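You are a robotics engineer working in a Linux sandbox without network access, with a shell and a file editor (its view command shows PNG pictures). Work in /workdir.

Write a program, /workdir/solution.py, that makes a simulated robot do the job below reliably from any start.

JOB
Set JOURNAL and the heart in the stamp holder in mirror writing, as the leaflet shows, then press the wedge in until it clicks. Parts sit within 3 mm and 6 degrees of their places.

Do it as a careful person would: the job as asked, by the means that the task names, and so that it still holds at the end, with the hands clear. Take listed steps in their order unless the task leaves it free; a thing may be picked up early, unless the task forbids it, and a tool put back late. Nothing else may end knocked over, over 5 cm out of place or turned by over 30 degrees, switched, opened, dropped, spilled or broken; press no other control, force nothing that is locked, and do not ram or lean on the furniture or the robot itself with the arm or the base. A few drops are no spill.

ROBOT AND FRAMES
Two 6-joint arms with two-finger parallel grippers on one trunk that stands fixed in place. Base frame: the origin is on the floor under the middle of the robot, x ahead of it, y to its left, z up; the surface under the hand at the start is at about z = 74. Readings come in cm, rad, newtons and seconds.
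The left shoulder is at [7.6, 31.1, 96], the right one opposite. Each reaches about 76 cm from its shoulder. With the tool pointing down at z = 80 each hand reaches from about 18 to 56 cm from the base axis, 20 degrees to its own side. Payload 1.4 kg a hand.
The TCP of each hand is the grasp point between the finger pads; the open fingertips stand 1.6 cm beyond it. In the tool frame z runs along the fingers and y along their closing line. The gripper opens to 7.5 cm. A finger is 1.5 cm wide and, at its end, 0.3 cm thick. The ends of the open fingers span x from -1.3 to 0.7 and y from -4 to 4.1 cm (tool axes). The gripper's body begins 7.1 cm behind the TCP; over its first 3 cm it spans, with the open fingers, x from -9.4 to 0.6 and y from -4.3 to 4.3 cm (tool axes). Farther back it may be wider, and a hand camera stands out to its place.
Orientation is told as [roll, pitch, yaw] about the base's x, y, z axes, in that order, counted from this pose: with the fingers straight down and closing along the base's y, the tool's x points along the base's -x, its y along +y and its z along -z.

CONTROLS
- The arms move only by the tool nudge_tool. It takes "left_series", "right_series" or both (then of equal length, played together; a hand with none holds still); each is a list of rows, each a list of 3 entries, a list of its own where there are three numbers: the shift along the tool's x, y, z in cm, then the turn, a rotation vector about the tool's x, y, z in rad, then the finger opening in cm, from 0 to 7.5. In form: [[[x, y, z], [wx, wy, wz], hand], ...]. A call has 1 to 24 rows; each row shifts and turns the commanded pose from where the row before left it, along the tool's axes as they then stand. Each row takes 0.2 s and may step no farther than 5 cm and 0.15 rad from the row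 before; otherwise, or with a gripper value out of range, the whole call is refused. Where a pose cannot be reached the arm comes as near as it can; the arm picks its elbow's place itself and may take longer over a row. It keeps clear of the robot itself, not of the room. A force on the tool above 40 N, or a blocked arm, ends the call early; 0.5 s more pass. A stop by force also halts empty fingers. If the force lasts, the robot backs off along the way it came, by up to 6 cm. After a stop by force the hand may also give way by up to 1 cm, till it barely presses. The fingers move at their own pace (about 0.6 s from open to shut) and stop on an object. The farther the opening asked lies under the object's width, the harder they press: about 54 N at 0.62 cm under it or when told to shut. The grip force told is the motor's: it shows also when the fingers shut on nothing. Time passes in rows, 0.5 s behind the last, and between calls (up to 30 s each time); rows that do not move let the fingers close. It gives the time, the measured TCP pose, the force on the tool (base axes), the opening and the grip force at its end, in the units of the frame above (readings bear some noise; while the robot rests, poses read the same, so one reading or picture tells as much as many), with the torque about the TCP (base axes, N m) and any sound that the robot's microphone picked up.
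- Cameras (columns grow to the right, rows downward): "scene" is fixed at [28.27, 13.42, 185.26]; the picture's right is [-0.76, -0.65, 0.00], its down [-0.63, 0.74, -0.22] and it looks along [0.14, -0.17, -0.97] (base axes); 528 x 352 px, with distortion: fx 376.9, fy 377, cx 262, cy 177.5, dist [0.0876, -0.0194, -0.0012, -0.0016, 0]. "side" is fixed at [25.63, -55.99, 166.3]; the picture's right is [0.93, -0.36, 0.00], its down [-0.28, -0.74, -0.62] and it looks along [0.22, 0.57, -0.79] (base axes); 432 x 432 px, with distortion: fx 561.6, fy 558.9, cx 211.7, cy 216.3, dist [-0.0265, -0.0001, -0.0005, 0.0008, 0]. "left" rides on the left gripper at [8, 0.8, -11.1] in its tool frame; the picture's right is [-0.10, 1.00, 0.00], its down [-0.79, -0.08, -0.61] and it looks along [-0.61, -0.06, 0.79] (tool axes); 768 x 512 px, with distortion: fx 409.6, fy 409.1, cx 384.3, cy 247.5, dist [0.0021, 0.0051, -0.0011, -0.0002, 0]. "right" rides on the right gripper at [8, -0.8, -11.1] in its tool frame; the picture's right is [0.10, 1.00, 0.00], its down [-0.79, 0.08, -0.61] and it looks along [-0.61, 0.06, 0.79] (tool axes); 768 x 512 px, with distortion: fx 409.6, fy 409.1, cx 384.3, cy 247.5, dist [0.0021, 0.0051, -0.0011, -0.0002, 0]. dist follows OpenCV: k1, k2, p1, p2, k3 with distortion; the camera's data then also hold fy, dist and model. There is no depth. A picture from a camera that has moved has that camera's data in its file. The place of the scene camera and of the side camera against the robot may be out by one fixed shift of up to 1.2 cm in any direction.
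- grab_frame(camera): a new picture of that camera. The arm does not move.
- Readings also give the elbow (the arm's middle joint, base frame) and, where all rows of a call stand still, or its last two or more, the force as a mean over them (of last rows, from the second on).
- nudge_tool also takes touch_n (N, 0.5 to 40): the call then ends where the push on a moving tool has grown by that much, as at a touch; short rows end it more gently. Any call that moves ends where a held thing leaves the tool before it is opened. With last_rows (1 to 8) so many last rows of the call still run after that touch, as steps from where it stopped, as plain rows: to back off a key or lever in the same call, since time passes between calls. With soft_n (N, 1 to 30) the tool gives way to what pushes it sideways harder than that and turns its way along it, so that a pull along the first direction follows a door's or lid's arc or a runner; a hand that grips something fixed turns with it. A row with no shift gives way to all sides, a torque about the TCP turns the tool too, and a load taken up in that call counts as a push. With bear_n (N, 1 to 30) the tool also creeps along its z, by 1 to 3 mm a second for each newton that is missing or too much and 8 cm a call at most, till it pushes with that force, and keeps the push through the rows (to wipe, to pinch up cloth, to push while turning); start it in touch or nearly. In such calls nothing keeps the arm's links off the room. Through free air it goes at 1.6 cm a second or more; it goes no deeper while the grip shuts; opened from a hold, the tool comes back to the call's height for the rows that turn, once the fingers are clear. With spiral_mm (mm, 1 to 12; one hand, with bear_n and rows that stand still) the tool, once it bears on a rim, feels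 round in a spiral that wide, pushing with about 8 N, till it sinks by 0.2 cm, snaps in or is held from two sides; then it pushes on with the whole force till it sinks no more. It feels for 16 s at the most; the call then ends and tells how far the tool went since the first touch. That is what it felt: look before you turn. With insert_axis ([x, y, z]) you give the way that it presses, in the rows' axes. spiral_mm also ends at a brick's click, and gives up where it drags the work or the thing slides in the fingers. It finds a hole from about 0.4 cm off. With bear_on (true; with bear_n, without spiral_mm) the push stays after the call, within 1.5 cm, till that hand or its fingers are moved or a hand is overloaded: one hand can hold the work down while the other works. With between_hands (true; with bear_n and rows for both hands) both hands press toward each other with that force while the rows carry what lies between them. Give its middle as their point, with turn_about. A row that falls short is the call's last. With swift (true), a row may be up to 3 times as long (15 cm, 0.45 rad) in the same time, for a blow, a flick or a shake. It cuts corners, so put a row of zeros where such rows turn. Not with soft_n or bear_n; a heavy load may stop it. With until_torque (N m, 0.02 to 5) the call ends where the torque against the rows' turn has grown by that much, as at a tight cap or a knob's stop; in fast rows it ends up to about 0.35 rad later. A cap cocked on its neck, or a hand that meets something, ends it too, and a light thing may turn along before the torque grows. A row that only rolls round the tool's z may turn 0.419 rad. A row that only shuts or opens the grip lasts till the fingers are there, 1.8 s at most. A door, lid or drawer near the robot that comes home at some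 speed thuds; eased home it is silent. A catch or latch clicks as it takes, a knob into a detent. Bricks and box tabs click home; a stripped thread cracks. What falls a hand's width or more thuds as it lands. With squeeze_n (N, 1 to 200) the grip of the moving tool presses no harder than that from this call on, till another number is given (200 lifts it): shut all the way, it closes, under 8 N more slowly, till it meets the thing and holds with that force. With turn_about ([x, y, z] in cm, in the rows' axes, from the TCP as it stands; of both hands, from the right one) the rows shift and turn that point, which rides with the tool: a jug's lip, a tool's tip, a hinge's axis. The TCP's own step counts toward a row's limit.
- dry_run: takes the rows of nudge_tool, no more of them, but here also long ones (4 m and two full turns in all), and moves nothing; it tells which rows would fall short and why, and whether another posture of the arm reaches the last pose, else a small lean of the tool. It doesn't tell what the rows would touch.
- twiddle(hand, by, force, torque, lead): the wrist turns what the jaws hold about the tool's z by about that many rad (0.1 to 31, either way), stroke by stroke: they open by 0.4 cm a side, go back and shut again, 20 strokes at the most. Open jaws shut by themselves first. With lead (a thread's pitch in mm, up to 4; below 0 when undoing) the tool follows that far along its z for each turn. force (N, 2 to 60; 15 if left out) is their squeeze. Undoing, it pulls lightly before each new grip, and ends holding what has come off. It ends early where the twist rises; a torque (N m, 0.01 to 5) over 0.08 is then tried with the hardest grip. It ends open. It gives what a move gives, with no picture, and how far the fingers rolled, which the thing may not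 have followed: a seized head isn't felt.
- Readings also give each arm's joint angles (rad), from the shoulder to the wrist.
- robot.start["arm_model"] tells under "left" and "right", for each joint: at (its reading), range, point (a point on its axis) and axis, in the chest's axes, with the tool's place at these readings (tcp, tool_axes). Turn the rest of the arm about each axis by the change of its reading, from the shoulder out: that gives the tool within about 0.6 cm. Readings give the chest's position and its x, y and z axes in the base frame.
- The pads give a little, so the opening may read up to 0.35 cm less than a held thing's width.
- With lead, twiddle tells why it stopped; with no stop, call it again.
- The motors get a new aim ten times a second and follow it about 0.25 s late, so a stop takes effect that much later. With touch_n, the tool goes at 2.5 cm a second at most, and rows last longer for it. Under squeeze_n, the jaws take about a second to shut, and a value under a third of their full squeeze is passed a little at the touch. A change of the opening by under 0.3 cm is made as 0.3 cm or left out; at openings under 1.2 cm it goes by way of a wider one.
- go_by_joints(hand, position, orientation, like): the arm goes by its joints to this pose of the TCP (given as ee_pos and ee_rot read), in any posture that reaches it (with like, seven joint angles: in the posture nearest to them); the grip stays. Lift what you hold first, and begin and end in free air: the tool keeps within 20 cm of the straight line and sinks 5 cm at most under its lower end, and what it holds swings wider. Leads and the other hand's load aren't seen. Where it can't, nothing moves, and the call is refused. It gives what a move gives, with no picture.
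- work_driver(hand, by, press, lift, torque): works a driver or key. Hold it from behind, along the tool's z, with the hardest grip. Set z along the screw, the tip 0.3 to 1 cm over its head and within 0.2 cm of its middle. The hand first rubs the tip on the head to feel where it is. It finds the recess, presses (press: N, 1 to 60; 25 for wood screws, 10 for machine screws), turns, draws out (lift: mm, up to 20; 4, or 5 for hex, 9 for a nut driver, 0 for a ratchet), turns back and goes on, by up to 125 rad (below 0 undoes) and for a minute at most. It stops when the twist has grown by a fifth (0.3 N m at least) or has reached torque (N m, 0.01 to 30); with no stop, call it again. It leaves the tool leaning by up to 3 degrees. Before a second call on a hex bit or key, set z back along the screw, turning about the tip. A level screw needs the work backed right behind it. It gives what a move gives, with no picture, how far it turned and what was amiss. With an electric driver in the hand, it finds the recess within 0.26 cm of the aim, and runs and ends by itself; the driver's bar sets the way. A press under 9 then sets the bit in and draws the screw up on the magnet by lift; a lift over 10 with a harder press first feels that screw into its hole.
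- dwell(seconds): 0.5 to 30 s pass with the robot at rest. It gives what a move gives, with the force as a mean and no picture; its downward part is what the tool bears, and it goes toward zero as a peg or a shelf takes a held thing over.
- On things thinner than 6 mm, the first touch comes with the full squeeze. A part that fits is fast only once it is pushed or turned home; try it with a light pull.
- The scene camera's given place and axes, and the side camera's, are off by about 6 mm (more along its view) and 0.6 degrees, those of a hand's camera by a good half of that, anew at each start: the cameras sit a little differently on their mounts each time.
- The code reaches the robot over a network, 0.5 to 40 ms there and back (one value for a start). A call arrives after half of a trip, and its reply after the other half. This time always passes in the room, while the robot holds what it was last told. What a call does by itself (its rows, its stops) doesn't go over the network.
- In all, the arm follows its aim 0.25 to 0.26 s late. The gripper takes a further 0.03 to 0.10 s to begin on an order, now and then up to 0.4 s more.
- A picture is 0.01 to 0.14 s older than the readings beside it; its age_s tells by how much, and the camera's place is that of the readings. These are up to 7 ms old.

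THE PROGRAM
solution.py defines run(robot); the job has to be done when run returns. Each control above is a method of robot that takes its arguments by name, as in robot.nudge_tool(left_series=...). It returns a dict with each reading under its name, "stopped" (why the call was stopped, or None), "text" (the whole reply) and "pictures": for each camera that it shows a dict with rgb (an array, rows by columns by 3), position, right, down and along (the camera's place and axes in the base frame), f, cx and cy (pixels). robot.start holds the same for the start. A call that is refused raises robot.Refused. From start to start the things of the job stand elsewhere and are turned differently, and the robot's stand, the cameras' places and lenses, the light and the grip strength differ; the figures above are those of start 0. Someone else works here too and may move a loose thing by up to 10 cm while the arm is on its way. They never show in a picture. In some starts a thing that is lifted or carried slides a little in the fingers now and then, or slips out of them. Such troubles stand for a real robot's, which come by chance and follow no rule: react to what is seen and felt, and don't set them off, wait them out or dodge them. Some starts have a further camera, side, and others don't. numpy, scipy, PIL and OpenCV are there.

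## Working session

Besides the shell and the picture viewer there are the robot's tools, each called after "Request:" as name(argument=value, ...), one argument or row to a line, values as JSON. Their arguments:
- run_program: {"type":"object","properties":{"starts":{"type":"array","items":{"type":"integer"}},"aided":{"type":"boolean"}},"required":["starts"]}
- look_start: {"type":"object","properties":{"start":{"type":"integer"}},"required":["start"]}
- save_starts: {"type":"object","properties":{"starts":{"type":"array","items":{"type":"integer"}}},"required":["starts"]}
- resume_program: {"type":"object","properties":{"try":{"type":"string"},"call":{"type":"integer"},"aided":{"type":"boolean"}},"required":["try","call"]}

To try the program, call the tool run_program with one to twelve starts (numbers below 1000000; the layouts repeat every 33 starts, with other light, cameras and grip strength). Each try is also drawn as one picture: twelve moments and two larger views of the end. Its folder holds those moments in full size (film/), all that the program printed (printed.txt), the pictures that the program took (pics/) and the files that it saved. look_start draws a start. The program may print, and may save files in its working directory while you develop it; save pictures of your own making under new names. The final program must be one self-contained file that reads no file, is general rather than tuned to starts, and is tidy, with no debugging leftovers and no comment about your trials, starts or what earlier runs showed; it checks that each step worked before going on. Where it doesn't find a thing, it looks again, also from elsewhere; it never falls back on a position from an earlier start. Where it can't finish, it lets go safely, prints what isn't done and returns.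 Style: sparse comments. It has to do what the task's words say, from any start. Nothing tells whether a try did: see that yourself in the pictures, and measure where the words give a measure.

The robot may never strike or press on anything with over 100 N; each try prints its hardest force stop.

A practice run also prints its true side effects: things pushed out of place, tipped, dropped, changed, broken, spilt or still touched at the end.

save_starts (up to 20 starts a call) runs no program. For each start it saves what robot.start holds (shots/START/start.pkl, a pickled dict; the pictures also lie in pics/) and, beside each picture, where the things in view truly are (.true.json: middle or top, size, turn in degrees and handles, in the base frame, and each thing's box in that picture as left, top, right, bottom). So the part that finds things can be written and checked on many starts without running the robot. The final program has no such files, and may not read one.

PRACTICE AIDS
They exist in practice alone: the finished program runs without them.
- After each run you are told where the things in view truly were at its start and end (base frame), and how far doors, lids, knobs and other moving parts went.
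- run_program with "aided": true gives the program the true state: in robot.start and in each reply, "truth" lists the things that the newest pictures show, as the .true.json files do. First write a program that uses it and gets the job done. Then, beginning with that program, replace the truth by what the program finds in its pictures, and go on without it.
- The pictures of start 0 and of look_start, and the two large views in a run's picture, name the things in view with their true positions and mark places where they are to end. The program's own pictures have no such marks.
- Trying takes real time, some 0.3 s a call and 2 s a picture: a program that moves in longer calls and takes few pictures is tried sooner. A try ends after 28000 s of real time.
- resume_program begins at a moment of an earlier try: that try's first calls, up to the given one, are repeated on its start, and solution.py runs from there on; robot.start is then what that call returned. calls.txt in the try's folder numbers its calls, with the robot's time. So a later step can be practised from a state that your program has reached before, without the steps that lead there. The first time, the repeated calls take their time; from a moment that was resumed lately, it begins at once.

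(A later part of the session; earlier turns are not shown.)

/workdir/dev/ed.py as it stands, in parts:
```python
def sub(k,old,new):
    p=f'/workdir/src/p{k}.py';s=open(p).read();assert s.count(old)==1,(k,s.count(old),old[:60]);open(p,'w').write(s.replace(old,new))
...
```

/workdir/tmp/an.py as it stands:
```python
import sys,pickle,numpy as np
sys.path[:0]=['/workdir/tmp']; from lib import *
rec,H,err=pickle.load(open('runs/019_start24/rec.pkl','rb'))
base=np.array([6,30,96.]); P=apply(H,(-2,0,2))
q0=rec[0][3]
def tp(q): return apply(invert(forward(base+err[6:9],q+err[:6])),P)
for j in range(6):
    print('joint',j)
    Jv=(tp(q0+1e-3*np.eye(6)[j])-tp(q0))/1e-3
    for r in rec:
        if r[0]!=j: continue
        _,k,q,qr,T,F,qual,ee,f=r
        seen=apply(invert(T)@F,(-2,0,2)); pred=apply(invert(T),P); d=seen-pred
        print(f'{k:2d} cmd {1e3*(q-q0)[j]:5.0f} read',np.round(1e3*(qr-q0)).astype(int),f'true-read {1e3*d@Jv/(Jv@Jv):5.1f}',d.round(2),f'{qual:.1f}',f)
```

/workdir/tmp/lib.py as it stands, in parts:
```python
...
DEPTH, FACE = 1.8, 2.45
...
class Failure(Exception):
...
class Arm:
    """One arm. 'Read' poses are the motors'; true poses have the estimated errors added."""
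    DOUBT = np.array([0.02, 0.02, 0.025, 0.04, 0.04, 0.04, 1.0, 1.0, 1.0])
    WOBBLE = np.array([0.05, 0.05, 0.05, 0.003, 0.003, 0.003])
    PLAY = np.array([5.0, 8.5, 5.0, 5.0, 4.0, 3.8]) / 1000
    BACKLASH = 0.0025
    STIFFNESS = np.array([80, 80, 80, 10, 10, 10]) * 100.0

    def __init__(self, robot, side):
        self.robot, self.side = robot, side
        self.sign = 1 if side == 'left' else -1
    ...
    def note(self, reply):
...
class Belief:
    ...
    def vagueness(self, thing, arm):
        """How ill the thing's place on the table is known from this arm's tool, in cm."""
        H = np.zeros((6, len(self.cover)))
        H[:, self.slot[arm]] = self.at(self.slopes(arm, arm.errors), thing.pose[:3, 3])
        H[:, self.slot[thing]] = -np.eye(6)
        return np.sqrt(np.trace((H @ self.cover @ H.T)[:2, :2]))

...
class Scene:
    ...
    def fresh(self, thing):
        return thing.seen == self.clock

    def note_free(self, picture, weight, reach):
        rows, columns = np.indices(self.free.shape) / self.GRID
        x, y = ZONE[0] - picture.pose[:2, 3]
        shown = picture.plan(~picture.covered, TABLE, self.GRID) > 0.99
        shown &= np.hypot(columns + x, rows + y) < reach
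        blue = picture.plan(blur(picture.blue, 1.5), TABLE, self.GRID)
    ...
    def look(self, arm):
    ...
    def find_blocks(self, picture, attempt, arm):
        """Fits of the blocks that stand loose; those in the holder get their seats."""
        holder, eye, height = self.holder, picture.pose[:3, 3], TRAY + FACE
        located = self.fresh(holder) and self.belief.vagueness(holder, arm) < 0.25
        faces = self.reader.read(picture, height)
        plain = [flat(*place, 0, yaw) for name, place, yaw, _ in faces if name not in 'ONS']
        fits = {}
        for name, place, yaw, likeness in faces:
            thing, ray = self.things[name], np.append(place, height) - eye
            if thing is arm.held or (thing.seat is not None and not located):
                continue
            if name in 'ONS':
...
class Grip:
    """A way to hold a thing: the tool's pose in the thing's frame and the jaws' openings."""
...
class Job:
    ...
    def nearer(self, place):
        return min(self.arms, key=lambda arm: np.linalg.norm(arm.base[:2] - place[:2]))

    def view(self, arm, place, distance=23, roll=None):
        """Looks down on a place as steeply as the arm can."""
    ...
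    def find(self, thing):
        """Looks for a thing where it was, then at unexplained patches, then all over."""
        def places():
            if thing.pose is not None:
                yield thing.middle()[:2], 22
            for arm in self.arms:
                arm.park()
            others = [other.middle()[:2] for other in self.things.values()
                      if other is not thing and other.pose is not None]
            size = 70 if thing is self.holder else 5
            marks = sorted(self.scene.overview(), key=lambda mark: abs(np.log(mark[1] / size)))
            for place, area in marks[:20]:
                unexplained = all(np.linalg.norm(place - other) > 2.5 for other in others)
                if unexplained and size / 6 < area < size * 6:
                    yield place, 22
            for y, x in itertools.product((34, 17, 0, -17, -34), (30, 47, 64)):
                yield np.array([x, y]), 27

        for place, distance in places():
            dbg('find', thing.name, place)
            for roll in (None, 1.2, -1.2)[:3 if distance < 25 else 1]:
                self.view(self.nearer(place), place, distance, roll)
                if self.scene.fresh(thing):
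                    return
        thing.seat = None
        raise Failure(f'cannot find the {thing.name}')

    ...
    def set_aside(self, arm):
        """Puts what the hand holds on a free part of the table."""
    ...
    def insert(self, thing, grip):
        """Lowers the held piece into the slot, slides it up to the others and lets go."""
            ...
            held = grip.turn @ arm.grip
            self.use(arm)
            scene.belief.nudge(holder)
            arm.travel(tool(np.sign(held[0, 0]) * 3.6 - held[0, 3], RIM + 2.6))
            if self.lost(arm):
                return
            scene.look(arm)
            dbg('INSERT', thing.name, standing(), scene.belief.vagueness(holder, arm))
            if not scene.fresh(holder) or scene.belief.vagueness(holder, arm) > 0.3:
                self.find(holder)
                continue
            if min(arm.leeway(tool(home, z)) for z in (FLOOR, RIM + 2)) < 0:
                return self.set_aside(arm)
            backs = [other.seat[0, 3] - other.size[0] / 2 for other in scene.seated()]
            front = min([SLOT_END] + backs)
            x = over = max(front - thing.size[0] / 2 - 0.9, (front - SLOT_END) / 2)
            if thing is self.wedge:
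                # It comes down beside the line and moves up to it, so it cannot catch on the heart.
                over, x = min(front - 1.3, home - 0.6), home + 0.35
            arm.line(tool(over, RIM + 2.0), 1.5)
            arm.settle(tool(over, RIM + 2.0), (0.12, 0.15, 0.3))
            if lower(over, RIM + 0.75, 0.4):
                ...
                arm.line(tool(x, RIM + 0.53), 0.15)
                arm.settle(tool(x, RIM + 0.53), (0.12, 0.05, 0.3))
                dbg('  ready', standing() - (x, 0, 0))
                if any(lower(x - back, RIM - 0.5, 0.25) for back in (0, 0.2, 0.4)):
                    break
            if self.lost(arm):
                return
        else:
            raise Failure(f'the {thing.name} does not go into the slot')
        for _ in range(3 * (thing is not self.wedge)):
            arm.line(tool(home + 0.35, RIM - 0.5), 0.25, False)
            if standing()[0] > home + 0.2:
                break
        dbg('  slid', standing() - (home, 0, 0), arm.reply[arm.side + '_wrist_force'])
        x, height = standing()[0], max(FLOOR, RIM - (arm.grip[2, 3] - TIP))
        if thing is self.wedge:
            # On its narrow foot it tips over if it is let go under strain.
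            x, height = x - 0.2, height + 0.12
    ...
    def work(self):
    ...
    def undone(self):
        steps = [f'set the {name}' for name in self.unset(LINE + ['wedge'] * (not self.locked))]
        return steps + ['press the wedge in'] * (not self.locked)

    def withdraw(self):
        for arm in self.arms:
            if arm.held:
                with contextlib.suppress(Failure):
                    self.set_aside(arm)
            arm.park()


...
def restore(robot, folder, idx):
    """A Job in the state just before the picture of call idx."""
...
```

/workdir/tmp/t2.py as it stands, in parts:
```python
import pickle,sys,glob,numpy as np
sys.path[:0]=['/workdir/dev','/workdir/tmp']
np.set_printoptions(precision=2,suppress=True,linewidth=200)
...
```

```bash
cd /workdir && cat src/p2.py
```

```text
class Failure(Exception):
    pass


def frame(place=(0, 0, 0), turn=(0, 0, 0)):
    T = np.eye(4)
    T[:3, :3] = cv2.Rodrigues(np.array(turn, float))[0]
    T[:3, 3] = place
    return T


def flat(x, y, z, yaw):
    return frame((x, y, z), (0, 0, yaw))


def invert(T):
    out = np.eye(4)
    out[:3, :3] = T[:3, :3].T
    out[:3, 3] = -T[:3, 3] @ T[:3, :3]
    return out


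def apply(T, points):
    return np.asarray(points, float) @ T[:3, :3].T + T[:3, 3]


def rotvec(R):
    return cv2.Rodrigues(np.ascontiguousarray(R[:3, :3]))[0].ravel()


def offset(A, B):
    """Shift and turn, along the outer axes, that take B to A."""
    return np.concatenate([A[:3, 3] - B[:3, 3], rotvec(A[:3, :3] @ B[:3, :3].T)])


def displaced(T, by):
    out = frame(turn=by[3:] if len(by) > 3 else (0, 0, 0)) @ T
    out[:3, 3] = T[:3, 3] + by[:3]
    return out


def raised(T, by):
    return displaced(T, (0, 0, by))


def heading(T):
    return np.arctan2(T[1, 0], T[0, 0])


def wrap(angle):
    return (angle + np.pi) % (2 * np.pi) - np.pi


def variances(*sigmas):
    return np.diag(np.square(sigmas))


UPPER, FORE, KINK, WRIST = 26.4, np.hypot(24.5, 6.0), np.arctan2(6.0, 24.5), 7.4
GRIPPER = np.array([4.4, 0.0, 16.63])
FLANGE = np.array([[0.0, 0, 1], [0, 1, 0], [-1, 0, 0]])
LOW = np.array([-2.4, -1.45, 0.5, -1.48, -1.48, -2.0])
HIGH = np.array([2.4, 2.0, 2.9, 1.48, 1.48, 2.0])


def forward(base, joints):
    swing, shoulder, elbow, wrist, side, roll = joints
    fore = shoulder + elbow - np.pi / 2
    pitch = fore + wrist
    out = 2 + UPPER * np.sin(shoulder) + FORE * np.cos(fore - KINK) + WRIST * np.cos(pitch)
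    up = UPPER * np.cos(shoulder) - FORE * np.sin(fore - KINK) - WRIST * np.sin(pitch)
    T = (frame(turn=(0, 0, swing)) @ frame((out, 0, up), (0, pitch, 0))
         @ frame(turn=(0, 0, side)) @ frame(turn=(roll, 0, 0)))
    T[:3, :3] = T[:3, :3] @ FLANGE
    T[:3, 3] += base + T[:3, :3] @ GRIPPER
    return T


def backward(base, T):
    """Joint angles for a tool pose; beyond reach the elbow comes out straight."""
    x, y, up = T[:3, 3] - T[:3, :3] @ GRIPPER - base
    swing = np.arctan2(y, x)
    N = frame(turn=(0, 0, -swing))[:3, :3] @ T[:3, :3] @ FLANGE.T
    pitch = np.arctan2(-N[2, 0], N[0, 0])
    out, up = np.hypot(x, y) - 2 - WRIST * np.cos(pitch), up + WRIST * np.sin(pitch)
    cosine = (out ** 2 + up ** 2 - UPPER ** 2 - FORE ** 2) / (2 * UPPER * FORE)
    bend = np.arccos(min(1.0, max(-1.0, cosine)))
    shoulder = np.arctan2(out, up) - np.arctan2(FORE * np.sin(bend), UPPER + FORE * np.cos(bend))
    elbow = bend + KINK
    return np.array([swing, shoulder, elbow, pitch - shoulder - elbow + np.pi / 2,
                     np.arcsin(min(1.0, max(-1.0, N[1, 0]))), np.arctan2(-N[1, 2], N[1, 1])])


def droop(joints):
    """How far the wrist's joints give way, unread, to the gripper's weight."""
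    return np.array([0, 0, 0, 0.026 * np.sin(joints[1:4].sum()), -0.014 * joints[4], 0])


def ring(x, y, z):
    corners = [(-x, -y, z), (x, -y, z), (x, y, z), (-x, y, z)]
    return [(corners[k - 1], corners[k]) for k in range(4)]


def posts(x, y, low, high):
    return [((i * x, j * y, low), (i * x, j * y, high)) for i in (-1, 1) for j in (-1, 1)]


class Thing:
    """A part with its visible edges and solid boxes, the origin under its middle."""

    def __init__(self, name, size, edges, boxes, spots=None, shades=None):
        self.name, self.size = name, np.array(size)
        self.spots, self.shades = spots, shades
        self.edges, self.boxes = np.array(edges, float), np.array(boxes, float)
        self.corners = np.unique(self.edges.reshape(-1, 3), axis=0)
        # Its pose in the base frame; its actual and its due pose in the holder's.
        self.pose = self.seat = self.home = None
        self.seen = -1

    def middle(self, pose=None):
        return apply(self.pose if pose is None else pose, (0, 0, self.size[2] / 2))

    def gap(self, points):
        local = apply(invert(self.pose), points)[:, None]
        return np.maximum(self.boxes[:, 0] - local, local - self.boxes[:, 1]).max(2).min(initial=99)


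def read_faces():
    banks = [[row.split() for row in bank.split('\n')] for bank in FACES.strip().split('\n\n')]
    return [np.float32([['#+-.'.index(c) for c in row[k]] for row in bank])
            for bank in banks for k in range(len(bank[0]))]


def make_things():
    L, W, e, s = HALF_LENGTH - 0.015, HALF_WIDTH - 0.015, SLOT_END, SLOT_SIDE
    things = [Thing('holder', (2 * L, 2 * W, RIM),
                    ring(L, W, 0) + ring(L, W, RIM) + posts(L, W, 0, RIM) + ring(e, s, RIM)
                    + ring(e, s, FLOOR) + posts(e, s, FLOOR, RIM),
                    [[(-L, -W, 0), (L, W, FLOOR)], [(-L, -W, 0), (L, -s, RIM)],
                     [(-L, s, 0), (L, W, RIM)], [(-L, -W, 0), (-e, W, RIM)],
                     [(e, -W, 0), (L, W, RIM)]])]
    y = DEPTH / 2 - 0.016
    spots = np.array([[0.08 * (column - 8.5), 0.08 * (7.5 - row), FACE]
                      for row in range(16) for column in range(18)])
    for (name, width), face in zip(WIDTHS.items(), read_faces()):
        x = width / 2 - 0.017
        on = np.abs(spots[:, 0]) < x - 0.08
        things.append(Thing(name, (width, DEPTH, 2.5),
                            ring(x, y, 0) + posts(x, y, 0, 2.25) + ring(x - 0.02, y - 0.02, 2.37),
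                            [[(-x, -y, 0), (x, y, 2.25)]], spots[on], face.ravel()[on]))
    x, y, foot, knee, top = 0.675, 0.872, 0.37, 0.66, 2.17
    slopes = [((i * foot, j * y, 0), (i * x, j * y, knee)) for i in (-1, 1) for j in (-1, 1)]
    spots = np.array([[i / 15, j / 6, top] for i in range(-15, 16) for j in range(-7, 8)])
    things.append(Thing('wedge', (1.4, DEPTH, 2.2),
                        ring(x, y, top) + posts(x, y, knee, top) + ring(x, y, knee)[::2]
                        + ring(foot, y, 0) + slopes,
                        [[(-x, -y, knee), (x, y, top)], [(-foot, -y, 0), (foot, y, top)]],
                        spots, np.float32((np.abs(spots[:, :2]) > (x, y)).any(1))))
    things, end = {thing.name: thing for thing in things}, SLOT_END
    for name in LINE:
        things[name].home = frame((end - WIDTHS[name] / 2, 0, FLOOR))
        end -= WIDTHS[name]
    things['wedge'].home = frame(((end - SLOT_END) / 2, 0, FLOOR))
    return things


def blur(image, sigma):
    return cv2.GaussianBlur(image.astype(np.float32), (0, 0), sigma)


def blobs(mask, scale):
    """Middle and area of each patch in a plan of the table."""
    _, _, stats, middles = cv2.connectedComponentsWithStats(mask.astype(np.uint8))
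    return [(ZONE[0] + middle / scale, area / scale ** 2)
            for middle, area in zip(middles[1:], stats[1:, cv2.CC_STAT_AREA])]


def read_plan(plan, scale, points):
    cells = np.round((points[..., :2] - ZONE[0]) * scale).astype(int)
    inside = ((cells >= 0) & (cells < plan.shape[::-1])).all(-1)
    cells = cells * inside[..., None]
    return plan[cells[..., 1], cells[..., 0]] * inside


class Picture:
    """An undistorted picture; its colours are told against the table's blue."""

    def __init__(self, data, tint=None):
        self.K = np.array([[data['f'], 0, data['cx']], [0, data.get('fy', data['f']), data['cy']],
                           [0, 0, 1]])
        rgb = np.asarray(data['rgb'], np.float32)
        maps = cv2.initUndistortRectifyMap(self.K, np.array(data.get('dist', [0] * 5), float), None,
                                           self.K, rgb.shape[1::-1], cv2.CV_32FC1)
        rgb = cv2.remap(rgb, *maps, cv2.INTER_CUBIC, borderMode=cv2.BORDER_REPLICATE)
        self.rgb = blur(np.maximum(rgb, 0), 0.7)
        self.pose = frame(data['position'])
        axes = np.array([data['right'], data['down'], data['along']]).T
        self.pose[:3, :3] = Rotation.from_matrix(axes).as_matrix()
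        self.covered = np.zeros(rgb.shape[:2], bool)

        logs = np.log(blur(self.rgb, 0.7) + 4)
        cool = logs[..., 2] - logs[..., 0]
        lit = logs[..., 1] > np.percentile(logs[..., 1], 90) - 0.8
        self.tint = np.percentile(cool[lit], 90) if tint is None else tint
        table = lit & (cool > min(self.tint, np.percentile(cool[lit], 99)) - 0.06)
        logs -= np.median(logs[table], axis=0)
        self.light = logs[..., 1]
        red, blue = logs[..., 0] - self.light, logs[..., 2] - self.light
        self.warmth = red - blue
        self.blue = (self.warmth < 0.19) & (self.light > -1.0)
        self.warm = self.warmth > 0.6
        self.pink = (red > 0.4) & (red < 0.78) & (red + blue > 0.13) & (self.light > -0.8)
        self.red = red > 0.7

    def project(self, points):
        local = apply(invert(self.pose), points) @ self.K.T
        return local[..., :2] / np.maximum(local[..., 2:], 0.5)

    def cover(self, points, margin=4):
        mask = np.zeros(self.covered.shape, np.uint8)
        cv2.fillConvexPoly(mask, cv2.convexHull(self.project(points).round().astype(np.int32)), 1)
        self.covered |= cv2.dilate(mask, np.ones((2 * margin + 1,) * 2, np.uint8)) > 0

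    def shows(self, points):
        uv = self.project(points)
        shown = ((uv > 4) & (uv < np.array(self.covered.shape[::-1]) - 5)).all(1)
        shown[shown] = ~self.covered[uv[shown, 1].astype(int), uv[shown, 0].astype(int)]
        return shown

    def plan(self, image, height, scale):
        """The image laid onto a level plane over the table, with scale cells a cm."""
        cell = np.array([[1 / scale, 0, ZONE[0, 0]], [0, 1 / scale, ZONE[0, 1]],
                         [0, 0, height], [0, 0, 1]])
        warp = self.K @ (invert(self.pose) @ cell)[:3]
        size = ((ZONE[1] - ZONE[0]) * scale).astype(int)
        plan = cv2.warpPerspective(np.asarray(image, np.float32), warp, tuple(map(int, size)),
                                   flags=cv2.INTER_LINEAR | cv2.WARP_INVERSE_MAP)
        ahead = warp[2, 0] * np.arange(size[0]) + warp[2, 1] * np.arange(size[1])[:, None]
        return plan * (ahead + warp[2, 2] > 3)

    def pixels(self, mask, points):
        uv = self.project(points[self.shows(points)]).round().astype(int)
        return mask[uv[:, 1], uv[:, 0]]

    def share(self, mask, points):
        pixels = self.pixels(mask, points)
        return pixels.sum() / max(1, len(pixels))

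    def likeness(self, thing, pose):
        """How well the thing's top at this pose agrees with the picture."""
        points = apply(pose, thing.spots)
        shown = self.shows(points)
        if shown.mean() < 0.4 or thing.shades[shown].std() < 0.1:
            return 0.0
        at = np.float32(self.project(points[shown]))[None]
        seen = cv2.remap(self.light, at, None, cv2.INTER_LINEAR)[0]
        return float(np.nan_to_num(np.corrcoef(seen, thing.shades[shown])[0, 1]))

    def probe(self, image, points, along, reach, face):
        """The strongest edge across each model point: normal, distance in px, strength.

        In a one-channel image only steps up along the normal count. At the rim of a
        block's face, inward steps down in red do not: they belong to its dark mark.
        """
        uv = self.project(points)
        tangent = self.project(points + 1e-3 * along) - uv
        tangent /= np.linalg.norm(tangent, axis=1, keepdims=True) + 1e-12
        normal = tangent[:, ::-1] * (1, -1)
        steps = np.arange(-reach - 1, reach + 1.01, 0.5)
        profile = 0
        for beside in (-1, 0, 1):
            at = (uv + beside * tangent)[:, None] + normal[:, None] * steps[:, None]
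            profile = profile + cv2.remap(image, at.astype(np.float32), None, cv2.INTER_LINEAR,
                                          borderMode=cv2.BORDER_REPLICATE) / 3
        slope = profile[:, 2:] - profile[:, :-2]
        if image.ndim == 3:
            slope = np.linalg.norm(slope, axis=2) + 2 * face[:, None] * np.minimum(slope[..., 0], 0)
        slope = np.maximum(slope, 0)
        peak = np.clip(slope.argmax(1), 1, slope.shape[1] - 2)
        a, b, c = (slope[np.arange(len(uv)), peak + k] for k in (-1, 0, 1))
        between = np.clip(0.5 * (a - c) / np.minimum(a - 2 * b + c, -1e-6), -1, 1)
        strength = np.clip((b - 2.5) / 12, 0, 1) * (b >= a) * (b >= c)
        apart = uv[None] - uv[:, None]
        across = np.abs((apart * normal[:, None]).sum(2))
        crowded = ((across > 0.4) & (across < 2.5) & (np.abs(tangent @ tangent.T) > 0.9)
                   & (np.abs((apart * tangent[:, None]).sum(2)) < 6)).any(1)
        return normal, steps[peak + 1] + between / 2, strength * np.where(crowded, 0.2, 1)


def sample(edges, spacing):
    counts = np.maximum(1, np.linalg.norm(edges[:, 1] - edges[:, 0], axis=1) // spacing).astype(int)
    parts = np.concatenate([(np.arange(n) + 1) / (n + 1) for n in counts])
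    edges = np.repeat(edges, counts, axis=0)
    along = edges[:, 1] - edges[:, 0]
    return edges[:, 0] + parts[:, None] * along, along


def hidden(points, eye, thing, pose, slack):
    points, eye = apply(invert(pose), points), apply(invert(pose), eye)
    rays = eye - points
    rays = np.where(np.abs(rays) < 1e-9, 1e-9, rays)[:, None]
    a = (thing.boxes[:, 0] - slack - points[:, None]) / rays
    b = (thing.boxes[:, 1] + slack - points[:, None]) / rays
    enter, leave = np.minimum(a, b).max(2), np.maximum(a, b).min(2)
    return ((enter < leave) & (leave > 0) & (enter < 1)).any(1)


class Fit:
    """A pose that is pulled, step by step, onto the edges in a picture."""

    def __init__(self, picture, pose, doubt):
        self.picture, self.guess, self.pose = picture, pose, pose
        self.prior = np.linalg.inv(doubt)
        self.quality, self.count, self.blind = 0.0, 0, np.zeros(3)
        self.information, self.pull = np.zeros((6, 6)), np.zeros(6)

    def step(self, image, points, along, reach):
        self.quality, self.count = 0.0, len(points)
        self.along, self.agree = along, np.zeros(len(points), bool)
        if self.count < 6:
            return
        picture = self.picture
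        face = apply(invert(self.pose), points)[:, 2] > 2.3
        normal, distance, strength = picture.probe(image, points, along, reach, face)
        local = apply(invert(picture.pose), points)
        self.aside = np.mean((local[:, :2] ** 2).sum(1) / local[:, 2] ** 2)
        slope = normal * picture.K[0, 0] / local[:, 2:]
        slope = np.c_[slope, -(slope * local[:, :2]).sum(1) / local[:, 2]] @ picture.pose[:3, :3].T
        J = np.c_[slope, np.cross(points - self.pose[:3, 3], slope)]
        strayed, move = offset(self.pose, self.guess), np.zeros(6)
        for sigma in np.maximum(0.35, reach * np.array([0.6, 0.4, 0.25, 0.17, 0.17])):
            weight = strength / (sigma ** 2 + (distance - J @ move) ** 2)
            self.information = J.T @ (J * weight[:, None])
            move = np.linalg.solve(self.information + self.prior,
                                   J.T @ (weight * distance) - self.prior @ strayed)
        left = distance - J @ move
        self.pull = J.T @ (weight * left)
        self.pose = displaced(self.pose, move)
        self.agree = (np.abs(left) < 0.9) & (strength > 0.15)
        self.quality = self.agree.mean()

    def visible(self, points, others, slack=0.08):
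        shown = self.picture.shows(points)
        for other, pose in others:
            shown &= ~hidden(points, self.picture.pose[:3, 3], other, pose, slack)
        return shown

    def silhouette(self, thing):
        corners = apply(self.pose, thing.corners)
        hull = cv2.convexHull(self.picture.project(corners).astype(np.float32),
                              returnPoints=False).ravel()
        edges = np.stack([corners[hull], corners[np.roll(hull, -1)]], axis=1)
        return sample(edges, 0.2 + thing.size[0] / 60)

    def contrast(self, thing, outside, shifts):
        """How much brighter the image is beyond the silhouette than within, for each shift."""
        picture = self.picture
        points, along = self.silhouette(thing)
        out = np.cross(along, points - picture.pose[:3, 3])
        out *= 0.22 / np.linalg.norm(out, axis=1, keepdims=True)
        places = points + np.array(shifts)[:, None]
        beyond, within = (cv2.remap(np.where(picture.covered, np.nan, outside),
                                    np.float32(picture.project(places + side * out)), None,
                                    cv2.INTER_NEAREST, borderValue=np.nan) for side in (1, -1))
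        return np.nansum(beyond - within, axis=1) / (np.isfinite(beyond - within).sum(1) + 20)

    def outline(self, thing, outside, reaches, others=()):
        """Fits the silhouette; the image 'outside' is brighter beyond the thing."""
        for reach in reaches:
            points, along = self.silhouette(thing)
            shown = self.visible(points, others)
            self.step(outside, points[shown], along[shown], reach)
        return self

    def edges(self, thing, reaches, others=()):
        eye = self.picture.pose[:3, 3]
        for reach in reaches:
            points, along = sample(apply(self.pose, thing.edges), 0.2 + thing.size[0] / 130)
            shown = self.visible(points, others) & ~hidden(points, eye, thing, self.pose, -0.02)
            self.step(self.picture.rgb, points[shown], along[shown], reach)
        return self

    def moved(self, pose):
        fit = copy.copy(self)
        fit.pose = pose
        return fit

    def resting(self):
        """The fitted pose with the guess's height and tilt."""
        return displaced(self.guess, offset(self.pose, self.guess) * (1, 1, 0, 0, 0, 1))

    def strain(self):
        """How far the fit has left the guess's height and tilt, in variances."""
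        strayed = offset(self.pose, self.guess)
        return strayed[2:5] @ np.linalg.solve(np.linalg.inv(self.prior)[2:5, 2:5], strayed[2:5])

    def measurement(self, thing):
        """The pose that the picture alone gives, with its covariance, wider near the border."""
        pinned = np.r_[self.blind, 0, 0, 0] * 3
        cover = np.linalg.inv(self.information + np.diag([0.3, 0.3, 0.3, 30, 30, 30])
                              + np.outer(pinned, pinned))
        ray = self.pose[:3, 3] - self.picture.pose[:3, 3]
        usual = {'holder': (0.015, 0.005, 0.004, 0.002), 'wedge': (0.015, 0.04, 0.06, 0.02)}.get(
            thing.name, (0.015, 0.015, 0.03, 0.01))
        place, depth, tilt, yaw = np.hypot(usual, self.aside * np.array([0.2, 0.03, 0.025, 0.015]))
        floor = variances(place, place, place, tilt, tilt, yaw)
        floor[:3, :3] += np.outer(ray, ray) * depth ** 2 + np.outer(self.blind, self.blind)
        return displaced(self.pose, cover @ self.pull), cover + floor


class Reader:
    """Finds and names the blocks by the marks on their faces."""
    SCALE, HALF, TURNS = 14, 14, 36

    def __init__(self):
        y, x = np.mgrid[-self.HALF:self.HALF + 1, -self.HALF:self.HALF + 1] / self.SCALE
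        marks, masks = [], []
        for face, width in zip(read_faces(), WIDTHS.values()):
            for yaw in np.arange(self.TURNS) * 2 * np.pi / self.TURNS:
                u, v = x * np.cos(yaw) + y * np.sin(yaw), y * np.cos(yaw) - x * np.sin(yaw)
                mark = cv2.remap(face, np.float32(8.5 + u / 0.08), np.float32(7.5 - v / 0.08),
                                 cv2.INTER_LINEAR, borderValue=3)
                mask = (np.abs(u) < width / 2 - 0.1) & (np.abs(v) < DEPTH / 2 - 0.12)
                mark = (mark - mark[mask].mean()) * mask
                marks.append(mark.ravel() / np.linalg.norm(mark))
                masks.append(mask.ravel())
        self.marks, self.masks = np.float32(marks).T, np.float32(masks).T

    def read(self, picture, height):
        """Name, place, yaw and likeness of each face near that height."""
        scale, half = self.SCALE, self.HALF
        pink = blur(picture.plan(picture.pink & ~picture.covered, height, scale), 0.55 * scale)
        top = cv2.dilate(pink, np.ones((scale + 1,) * 2, np.uint8))
        rows, columns = np.nonzero(((pink > 0.14) & (pink > 0.72 * top))[half:-half, half:-half])
        places = ZONE[0] + (np.c_[columns, rows] + half) / scale
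        rays = np.c_[places, np.full(len(places), height)] - picture.pose[:3, 3]
        ranges = np.linalg.norm(rays, axis=1)
        disc = cv2.getStructuringElement(cv2.MORPH_ELLIPSE, (2 * scale + 3,) * 2)
        whole = cv2.erode(np.uint8(picture.plan(~picture.covered, height, scale) > 0.5), disc)
        sharp = picture.K[0, 0] * -rays[:, 2] / ranges ** 2 > 5.5
        usable = np.flatnonzero(sharp & picture.shows(rays + picture.pose[:3, 3]))
        usable = usable[np.argsort(ranges[usable])[:9000]]
        rows, columns, places = rows[usable], columns[usable], places[usable]
        if not len(places):
            return []
        patches = np.lib.stride_tricks.sliding_window_view(
            np.float32(picture.plan(picture.rgb[..., 0], height, scale)), (2 * half + 1,) * 2)
        patches = patches[rows, columns].reshape(len(rows), -1)
        patches -= patches.mean(1, keepdims=True)
        area = self.masks.sum(0)
        spread = patches ** 2 @ self.masks - (patches @ self.masks) ** 2 / area
        likeness = patches @ self.marks / np.sqrt(np.maximum(spread, 0) + 20 * area)
        likeness *= (area / area.max()) ** 0.15
        likeness = likeness.reshape(len(rows), len(WIDTHS), self.TURNS)
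        found = []
        while likeness.max() > 0.79:
            at, k, turn = np.unravel_index(likeness.argmax(), likeness.shape)
            if whole[rows[at] + half, columns[at] + half]:
                found.append((list(WIDTHS)[k], places[at], turn * 2 * np.pi / self.TURNS,
                              likeness[at, k, turn]))
                likeness[:, k] = 0
            likeness[np.linalg.norm(places - places[at], axis=1) < 1.1] = 0
        return found


def spot_holder(picture):
    """Poses at which a brown bar with a red end lies on the blue table."""
    scale, height = 4, TABLE + 1.7
    clear = ~picture.covered
    shown, warm, blue = (picture.plan(mask, height, scale)
                         for mask in (clear, picture.warm & clear, picture.blue & clear))
    along = np.linspace(-15, 0, 31)
    body = np.array([[x, y, 0] for x in along for y in (-1.3, 0, 1.3)])
    around = np.array([[x, y, 0] for x in along for y in (-3.6, 3.6)])

    def share(plan, poses, points, doubt):
        places = np.array([apply(T, points) for T in poses])
        hits, count = (read_plan(each, scale, places).sum(1) for each in (plan, shown))
        return hits / (count + doubt)

    found = []
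    for end, area in blobs(picture.plan(picture.red & clear, TABLE + RIM, scale) > 0.5, scale):
        if 0.6 < area < 14:
            poses = [flat(*end, TABLE, yaw) for yaw in np.arange(0, 2 * np.pi, 0.04)]
            brown, free = share(warm, poses, body, 12), share(blue, poses, around, 4)
            best = np.argmax(brown + 0.3 * free)
            if brown[best] > 0.6 and free[best] > 0.3:
                found.append(poses[best] @ frame((-(HALF_LENGTH + SLOT_END) / 2, 0, 0)))
    return found


def spot_wedge(picture):
    """Places of small grey patches that are darker than what lies around them."""
    scale, height = 6, TRAY + 1.2
    shade = picture.plan(np.where(picture.covered, 0, picture.light + 3), height, scale)
    around = cv2.morphologyEx(np.float32(shade), cv2.MORPH_CLOSE, np.ones((5 * scale + 1,) * 2))
    grey = picture.plan((picture.warmth < 0.55) & ~picture.covered, height, scale) > 0.5
    dark = np.uint8(grey & (shade < 2.5) & (around - shade > 0.4))
    disc = cv2.getStructuringElement(cv2.MORPH_ELLIPSE, (7, 7))
    dark = cv2.morphologyEx(dark, cv2.MORPH_OPEN, disc)
    return [place for place, area in blobs(dark, scale) if 2.0 < area < 18]
```

```bash
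cd /workdir && cp -r src tmp/src_044 && cat > tmp/e1.py <<'E'
import sys; sys.path[:0]=['/workdir/dev']
from ed import *
sub(3,"0.04, 0.04, 0.04, 1.0, 1.0, 1.0])","0.04, 0.04, 0.04, 1.0, 0.4, 1.0])")
sub(4,'''        return thing.seen == self.clock

''','''        return thing.seen == self.clock

    def located(self, thing, arm, within=0.3):
        """Whether the last picture has pinned down the thing's place for this arm."""
        return self.fresh(thing) and self.belief.vagueness(thing, arm) < within

''')
sub(4,"located = self.fresh(holder) and self.belief.vagueness(holder, arm) < 0.25","located = self.located(holder, arm, 0.25)")
sub(5,'''            for roll in (None, 1.2, -1.2)[:3 if distance < 25 else 1]:
                self.view(self.nearer(place), place, distance, roll)
                if self.scene.fresh(thing):
                    return
''','''            busy = [arm for arm in self.arms if arm.held and abs(place[1]) < 15]
            arm, seen = (busy or [self.nearer(place)])[0], thing.seen
            for roll in (None, 1.2, -1.2)[:3 if distance < 25 else 1]:
                self.view(arm, place, distance, roll)
                if thing.seen != seen and (thing.seat is not None or self.scene.located(thing, arm)):
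                    break
            if thing.seen != seen:
                return
''')
sub(5,'''            if not scene.fresh(holder) or scene.belief.vagueness(holder, arm) > 0.3:
                self.find(holder)
                continue
''','''            if not scene.located(holder, arm):
                self.find(holder)
                continue
''')
sub(5,'''            if not scene.fresh(holder) or scene.belief.vagueness(holder, arm) > 0.3:
                self.find(holder)
                return False
''','''            if not scene.located(holder, arm):
                self.find(holder)
                return False
''')
sub(5,"            raise Failure(f'the {thing.name} does not go into the slot')\n","            return self.set_aside(arm)\n")
E
cat dev/ed.py; cat tmp/x1.py; cat dev/shim.py
```

```text
def sub(k,old,new):
    p=f'/workdir/src/p{k}.py';s=open(p).read();assert s.count(old)==1,(k,s.count(old),old[:60]);open(p,'w').write(s.replace(old,new))
def span(k,a,b,new):
    p=f'/workdir/src/p{k}.py';s=open(p).read();assert s.count(a)==1,(k,s.count(a),a);i=s.index(a);j=s.index(b,i+1) if b else len(s);open(p,'w').write(s[:i]+new+s[j:])

def _run(robot):
    job, arm = restore(robot, '/workdir/runs/039_start145', 24)
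    for a in job.arms:
        a.note(robot.start)
    arm.command = arm.read
    goal = flat(30.5, 2, TABLE, -np.pi / 2)
    z = [t for t in robot.start['truth'] if 'holder' in t['name']][0]['centre'][2]
    pose = arm.pose() @ invert(arm.grip)
    arm.grip = invert(raised(pose, z + 1.0 - job.holder.middle(pose)[2])) @ arm.pose()
    print('true z', z)
    if _BLIND:
        job.scene.inspect = lambda *a: None
    print('put', job.put(arm, goal), arm.held, job.holder.pose[:3, 3])
    job.withdraw()
    print('\n'.join(_OUT))
_BLIND = True


import pickle as _pk, traceback as _tb, time as _tm
np.set_printoptions(suppress=True, precision=2, linewidth=200)
_LOG = []; _OUT = []
def dbg(*a):
    _OUT.append(f'{len(_LOG)-1:3d} ' + ' '.join(f'{x:.2f}' if isinstance(x, (float, np.floating)) else str(x) for x in a))
    if _ECHO: print(_OUT[-1])
_ECHO = False
class _Rec:
    def __init__(s, r):
        s._r = r; s.start = r.start; s.Refused = r.Refused; _LOG.append(('start', {}, s._slim(r.start)))
    def _slim(s, x):
        x = dict(x)
        if x.get('pictures'): x['pictures'] = {k: {a: b for a, b in v.items() if a != 'rgb'} for k, v in x['pictures'].items()}
        return x
    def __getattr__(s, n):
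        def f(**k):
            x = getattr(s._r, n)(**k); _LOG.append((n, k, s._slim(x))); return x
        return f
_run = run
def run(robot):
    t0 = _tm.time()
    try: _run(_Rec(robot))
    except Exception: print(_tb.format_exc()[-1200:])
    _pk.dump(_LOG, open('log.pkl', 'wb')); open('dbg.txt', 'w').write('\n'.join(_OUT) + '\n')
    print('calls', len(_LOG), 'real', round(_tm.time() - t0))
_init0 = _Rec.__init__
def _init(s, r):
    _init0(s, r)
    if 'left' not in (r.start.get('pictures') or {}) or 'right' not in r.start['pictures']:
        s.start = dict(r.dwell(seconds=0.5)); s.start['pictures'] = {c: r.grab_frame(camera=c)['pictures'][c] for c in ('left', 'right')}
_Rec.__init__ = _init
_SNAP = {}
_look0 = Scene.look
def _look(s, arm, *a, **k):
    _SNAP[len(_LOG)] = dict(side=arm.side, clock=s.clock, free=s.free.astype(np.float16), wedged=s.wedged, cover=s.belief.cover.astype(np.float32),
        arms=[{n: (getattr(getattr(x, n), 'name', None) if n == 'held' else copy.copy(getattr(x, n))) for n in vars(x) if n not in ('robot', 'reply')} for x in s.belief.arms],
        things={n: {m: getattr(t, m) for m in vars(t) if m not in ('edges', 'boxes', 'corners', 'size', 'name')} for n, t in s.things.items()})
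    return _look0(s, arm, *a, **k)
Scene.look = _look
_run1 = run
def run(robot):
    _run1(robot); _pk.dump(_SNAP, open('snap.pkl', 'wb'))
def restore(robot, folder, idx):
    """A Job in the state just before the picture of call idx."""
    snap = _pk.load(open(folder + '/snap.pkl', 'rb'))[idx]
    job = Job(robot)
    job.scene.clock, job.scene.belief.cover = snap['clock'], snap['cover'].astype(float)
    job.scene.free = snap.get('free', job.scene.free).astype(np.float32); job.scene.wedged = snap.get('wedged', snap['things']['wedge']['seat'] is not None)
    for n, d in snap['things'].items(): vars(job.things[n]).update(d)
    for arm, d in zip(job.arms, snap['arms']):
        vars(arm).update(d); arm.held = job.things.get(d['held'])
    return job, job.arms[snap['side'] == 'right']
```

```bash
cd /workdir && cat > tmp/e1.py <<'E'
import sys; sys.path[:0]=['/workdir/dev']
from ed import *
sub(3,"0.04, 0.04, 0.04, 1.0, 1.0, 1.0])","0.04, 0.04, 0.04, 1.0, 0.4, 1.0])")
sub(4,'''        return thing.seen == self.clock

''','''        return thing.seen == self.clock

    def located(self, arm, within=0.3):
        """Whether the last picture has pinned down the holder's place for this arm."""
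        return self.fresh(self.holder) and self.belief.vagueness(self.holder, arm) < within

''')
sub(4,"located = self.fresh(holder) and self.belief.vagueness(holder, arm) < 0.25","located = self.located(arm, 0.25)")
sub(5,'''            for roll in (None, 1.2, -1.2)[:3 if distance < 25 else 1]:
                self.view(self.nearer(place), place, distance, roll)
                if self.scene.fresh(thing):
                    return
''','''            laden = [arm for arm in self.arms if arm.held and abs(place[1]) < 15]
            arm, seen = laden[0] if laden else self.nearer(place), thing.seen
            for roll in (None, 1.2, -1.2)[:3 if distance < 25 else 1]:
                self.view(arm, place, distance, roll)
                if self.scene.located(arm) if thing is self.holder else self.scene.fresh(thing):
                    return
            if thing.seen != seen:
                return
''')
sub(5,'''            if not scene.fresh(holder) or scene.belief.vagueness(holder, arm) > 0.3:
                self.find(holder)
                continue
''','''            if not scene.located(arm):
                self.find(holder)
                continue
''')
sub(5,'''            if not scene.fresh(holder) or scene.belief.vagueness(holder, arm) > 0.3:
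                self.find(holder)
                return False
''','''            if not scene.located(arm):
                self.find(holder)
                return False
''')
sub(5,"            raise Failure(f'the {thing.name} does not go into the slot')\n","            return self.set_aside(arm)\n")
E
python tmp/e1.py && sed -n '100,135p' runs/044_start158/calls.txt | cut -c1-120; cat dev/build.py
```

```text
100 166.7 s nudge_tool
101 167.7 s nudge_tool
102 167.7 s grab_frame
103 171.2 s nudge_tool
104 171.3 s grab_frame
105 173.5 s nudge_tool
106 173.5 s grab_frame
107 175.7 s nudge_tool
108 175.7 s grab_frame
109 177.9 s nudge_tool
110 177.9 s grab_frame
111 180.1 s nudge_tool
112 180.1 s grab_frame
113 182.4 s nudge_tool
114 182.4 s grab_frame
115 184.7 s nudge_tool
116 184.7 s grab_frame
117 186.9 s nudge_tool
118 186.9 s grab_frame
119 189.1 s nudge_tool
120 189.1 s grab_frame
121 191.3 s nudge_tool
122 191.3 s grab_frame
123 194.3 s nudge_tool
124 194.4 s grab_frame
125 196.4 s nudge_tool
126 197.3 s nudge_tool
127 198.9 s nudge_tool
128 200.4 s nudge_tool
129 200.5 s grab_frame
130 205.6 s nudge_tool
import sys,re
src=''.join(open(f'/workdir/src/p{k}.py').read() for k in (1,2,3,4,5))
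open('/workdir/tmp/lib.py','w').write(src+open('/workdir/dev/shim.py').read())
if 'final' in sys.argv: out=''.join(l for l in src.splitlines(True) if not re.match(r'\s*dbg\(',l) and not l.rstrip().endswith('#D'))
else: out=src+open('/workdir/dev/shim.py').read()+(open(sys.argv[1]).read() if len(sys.argv)>1 else '')
compile(out,'solution.py','exec');open('/workdir/solution.py','w').write(out);print(len(out.splitlines()),'lines')
```

```bash
cd /workdir && cat > tmp/x2.py <<'E'

def _run(robot):
    job, arm = restore(robot, '/workdir/runs/044_start158', 102)
    for a in job.arms:
        a.note(robot.start)
    job.scene.look(arm)
    job.survey = lambda: None
    job.insert(job.things['O'], Grip(arm, arm.grip, DEPTH, 0))
    try:
        job.work()
    except Failure as trouble:
        print('stopped:', trouble)
    job.withdraw()
    print('not done: ' + ', '.join(job.undone()) if job.undone() else 'done')
E
python dev/build.py tmp/x2.py
```

```text
1803 lines
```

Request:
resume_program(
  try="044_start158",
  call=101,
  aided=true,
)

```text
start 158: the program ran to its end; ended at 535 s after 248 calls; force stops 0; side effects: none; picture: runs/045_start158/film.png
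truly, at the start (base frame, cm): stamp holder middle [55.5, -4.0, 75.0], turned 82.0 degrees; letter j block middle [49.4, 14.5, 75.6], turned -106.0 degrees; letter o block middle [43.7, 16.1, 75.6], turned -106.0 degrees; letter u block middle [47.8, -24.5, 75.6], turned -108.0 degrees; letter r block middle [53.6, -26.4, 75.6], turned -108.0 degrees; letter n block middle [45.2, 21.4, 75.6], turned -106.0 degrees; letter a block middle [52.4, 25.1, 75.6], turned -106.0 degrees; letter l block middle [46.7, 26.7, 75.6], turned -106.0 degrees; heart block middle [46.2, -29.8, 75.6], turned -108.0 degrees; locking wedge middle [44.5, -35.0, 75.5], turned -108.0 degrees; letter t block middle [50.2, -36.8, 75.6], turned -108.0 degrees; white type tray middle [49.0, -30.7, 74.4], turned -108.0 degrees; letter s block middle [51.9, -31.6, 75.6], turned -108.0 degrees; grey type tray middle [48.0, 20.6, 74.4], turned -106.0 degrees; letter e block middle [50.9, 19.8, 75.6], turned -106.0 degrees
truly, at the end (base frame, cm): stamp holder middle [32.1, -0.1, 75.0], turned -73.0 degrees; letter j block middle [33.9, -6.2, 76.2], turned -73.0 degrees; letter o block middle [33.5, -4.8, 76.2], turned -73.0 degrees; letter u block middle [33.0, -3.2, 76.2], turned -73.0 degrees; letter r block middle [32.5, -1.6, 76.2], turned -73.0 degrees; letter n block middle [32.1, -0.1, 76.2], turned -73.0 degrees; letter a block middle [31.6, 1.5, 76.2], turned -73.0 degrees; letter l block middle [31.1, 2.9, 76.2], turned -73.0 degrees; heart block middle [30.7, 4.3, 76.2], turned -73.0 degrees; locking wedge middle [30.2, 5.9, 76.1], turned 107.0 degrees; letter t block middle [50.2, -36.8, 75.6], turned -108.0 degrees; white type tray middle [49.0, -30.7, 74.4], turned -108.0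 degrees; letter s block middle [51.9, -31.6, 75.6], turned -108.0 degrees; grey type tray middle [48.0, 20.6, 74.4], turned -106.0 degrees; letter e block middle [50.9, 19.8, 75.6], turned -106.0 degrees
done
calls 246 real 338
```

```bash
cd /workdir && python dev/an.py 045; grep -v -e like -e ends -e hand runs/045_start158/dbg.txt | cut -c1-150 | head -70
```

```text
045_start158 9 picks 24 N 3:find holder 9:reinsert  21:find O 80:find holder 86:reinsert N 99:find N 236:press
  1  look left N0.8  w [ 0.01  0.01 -0.01]
  3  look left ho0.7  w [-0.   -0.    0.01]
  3 INSERT O [-3.13 -0.47  4.64] 0.46
  3 find holder [30.72 -0.  ]
  5  look left ho0.8  w [-0.   -0.    0.01]
  7  look left ho0.7 J@6.39,-0.01 w [ 0.  0. -0.]
  9  look left ho0.8  w [ 0.   -0.    0.01]
  9 INSERT O [-3.34 -0.07  4.69] 0.06
 11   lower 2.85 [0.09 0.09 0.01] [0.7, -0.1, 0.5]
 12  look left ho0.9  w [-0. -0.  0.]
 12   hover [0.09 0.08 2.85]
 14   ready [0.09 0.03 2.68]
 15   lower 1.60 [ 0.07 -0.02  0.13] [-0.3, -1.4, 1.2]
 16   slid [0.24 0.11 1.69] [-0.8, 2.6, 0.5]
 17   lower 1.00 [0.09 0.11 0.36] [0.8, -2.1, 2.6]
 21  look left ho0.7  w [-0.   -0.    0.01]
 21 find O [30.83 -1.9 ]
 24  look right ho0.7 J@6.40,-0.02 O@4.87,-0.02 w [-0.  0.  0.]
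 24 PICK U right [ 47.76 -25.24  74.4 ] -1.86 tilt 0.00 span 1.80 at [-0.01  0.    3.19]
 26  look right ho0.7 R0.9 U0.9 J@6.52,0.08 O@5.07,0.08 w [-0.    0.01 -0.01]
 28  at grip [ 0.04 -0.03  0.02]
 29  shut 1.69 [ 0.04 -0.06  0.03]
 30  look right R1.0  w [-0.    0.01 -0.  ]
 32  look right ho0.8 J@6.41,0.04 O@4.90,0.05 w [0. 0. 0.]
 32 INSERT U [ 3.52 -0.06  4.81] 0.06
 35   lower 2.85 [ 0.16 -0.03 -0.15] [0.2, 0.0, -0.6]
 36  look right ho0.7 J@6.36,0.00 w [ 0.02 -0.03  0.01]
 36   hover [0.23 0.04 2.68]
 38   ready [-0.06  0.01  2.58]
 39   lower 1.60 [ 0.1  -0.16 -0.09] [-0.2, -0.3, 0.5]
 40   slid [0.43 0.05 1.47] [1.8, 2.5, 0.4]
 41   lower 1.00 [0.03 0.02 0.17] [0.2, 1.5, 3.3]
 45  look right ho0.8 U@3.25,-0.01 w [-0.01 -0.    0.  ]
 45 PICK R right [ 53.48 -26.99  74.4 ] -1.87 tilt 0.00 span 1.80 at [0.01 0.   3.19]
 47  look right ho0.8 R1.0  w [ 0.01 -0.    0.01]
 51  at grip [ 0.08  0.09 -0.04]
 52  shut 1.69 [ 0.07  0.07 -0.09]
 53  look right he0.9  w [-0.01  0.   -0.01]
 55  look right ho0.9 J@6.39,0.03 O@4.87,-0.03 w [-0.  0. -0.]
 55 INSERT R [ 3.43 -0.06  4.7 ] 0.06
 57   lower 2.85 [ 0.03 -0.06  0.1 ] [1.0, 1.5, 1.5]
 58  look right ho0.7 O@4.89,-0.01 U@3.18,0.00 w [ 0.02 -0.01  0.  ]
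 58   hover [ 0.1  -0.04  2.95]
 60   ready [-0.01  0.05  2.68]
 61   lower 1.60 [-0.01 -0.06  0.09] [0.3, -0.4, 0.2]
 62   slid [0.33 0.07 1.69] [1.0, 2.4, 0.5]
 63   lower 1.00 [0.07 0.06 0.21] [-0.7, -1.3, 2.9]
 67  look right ho0.8 O@4.95,-0.03 U@3.29,-0.02 R@1.63,-0.00 w [-0.01 -0.    0.  ]
 67 PICK N left [44.71 24.05 74.4 ] -1.84 tilt 0.00 span 1.80 at [-0.36  0.    3.19]
 71  look left N1.0 E0.8  w [-0.02  0.01 -0.02]
 76  at grip [-0.02 -0.05  0.08]
 77  shut 1.69 [-0.   -0.13  0.16]
 78  look left L0.9 A0.9 E1.0  w [ 0.01  0.04 -0.04]
 80  look left ho0.7  w [-0.   -0.    0.01]
 80 INSERT N [-3.32 -0.57  4.49] 0.46
 80 find holder [30.83 -1.34]
 82  look left ho0.8  w [-0.    0.01  0.02]
 84  look left ho0.8 J@6.35,0.02 O@4.90,0.02 U@3.23,0.01 R@1.57,0.01 w [ 0. -0. -0.]
 86  look left ho0.9  w [-0.   -0.    0.01]
 86 INSERT N [-3.35 -0.16  4.5 ] 0.06
 88   lower 2.85 [-0.05 -0.05  0.02] [0.2, 0.5, 0.3]
 89  look left ho0.9  w [-0.    0.    0.01]
 89   hover [-0.05 -0.04  2.85]
 91   ready [0.07 0.   2.58]
 92   lower 1.60 [-0.09 -0.09  0.04] [1.0, -0.2, 0.4]
 94   slid [0.28 0.03 1.64] [1.1, -0.3, -0.4]
 95   lower 1.00 [-0.01  0.02  0.36] [1.6, -1.5, 4.4]
 99  look left ho0.8  w [-0. -0.  0.]
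 99 find N [30.85  1.74]
101  look left ho0.8  w [-0.   -0.01  0.  ]
```

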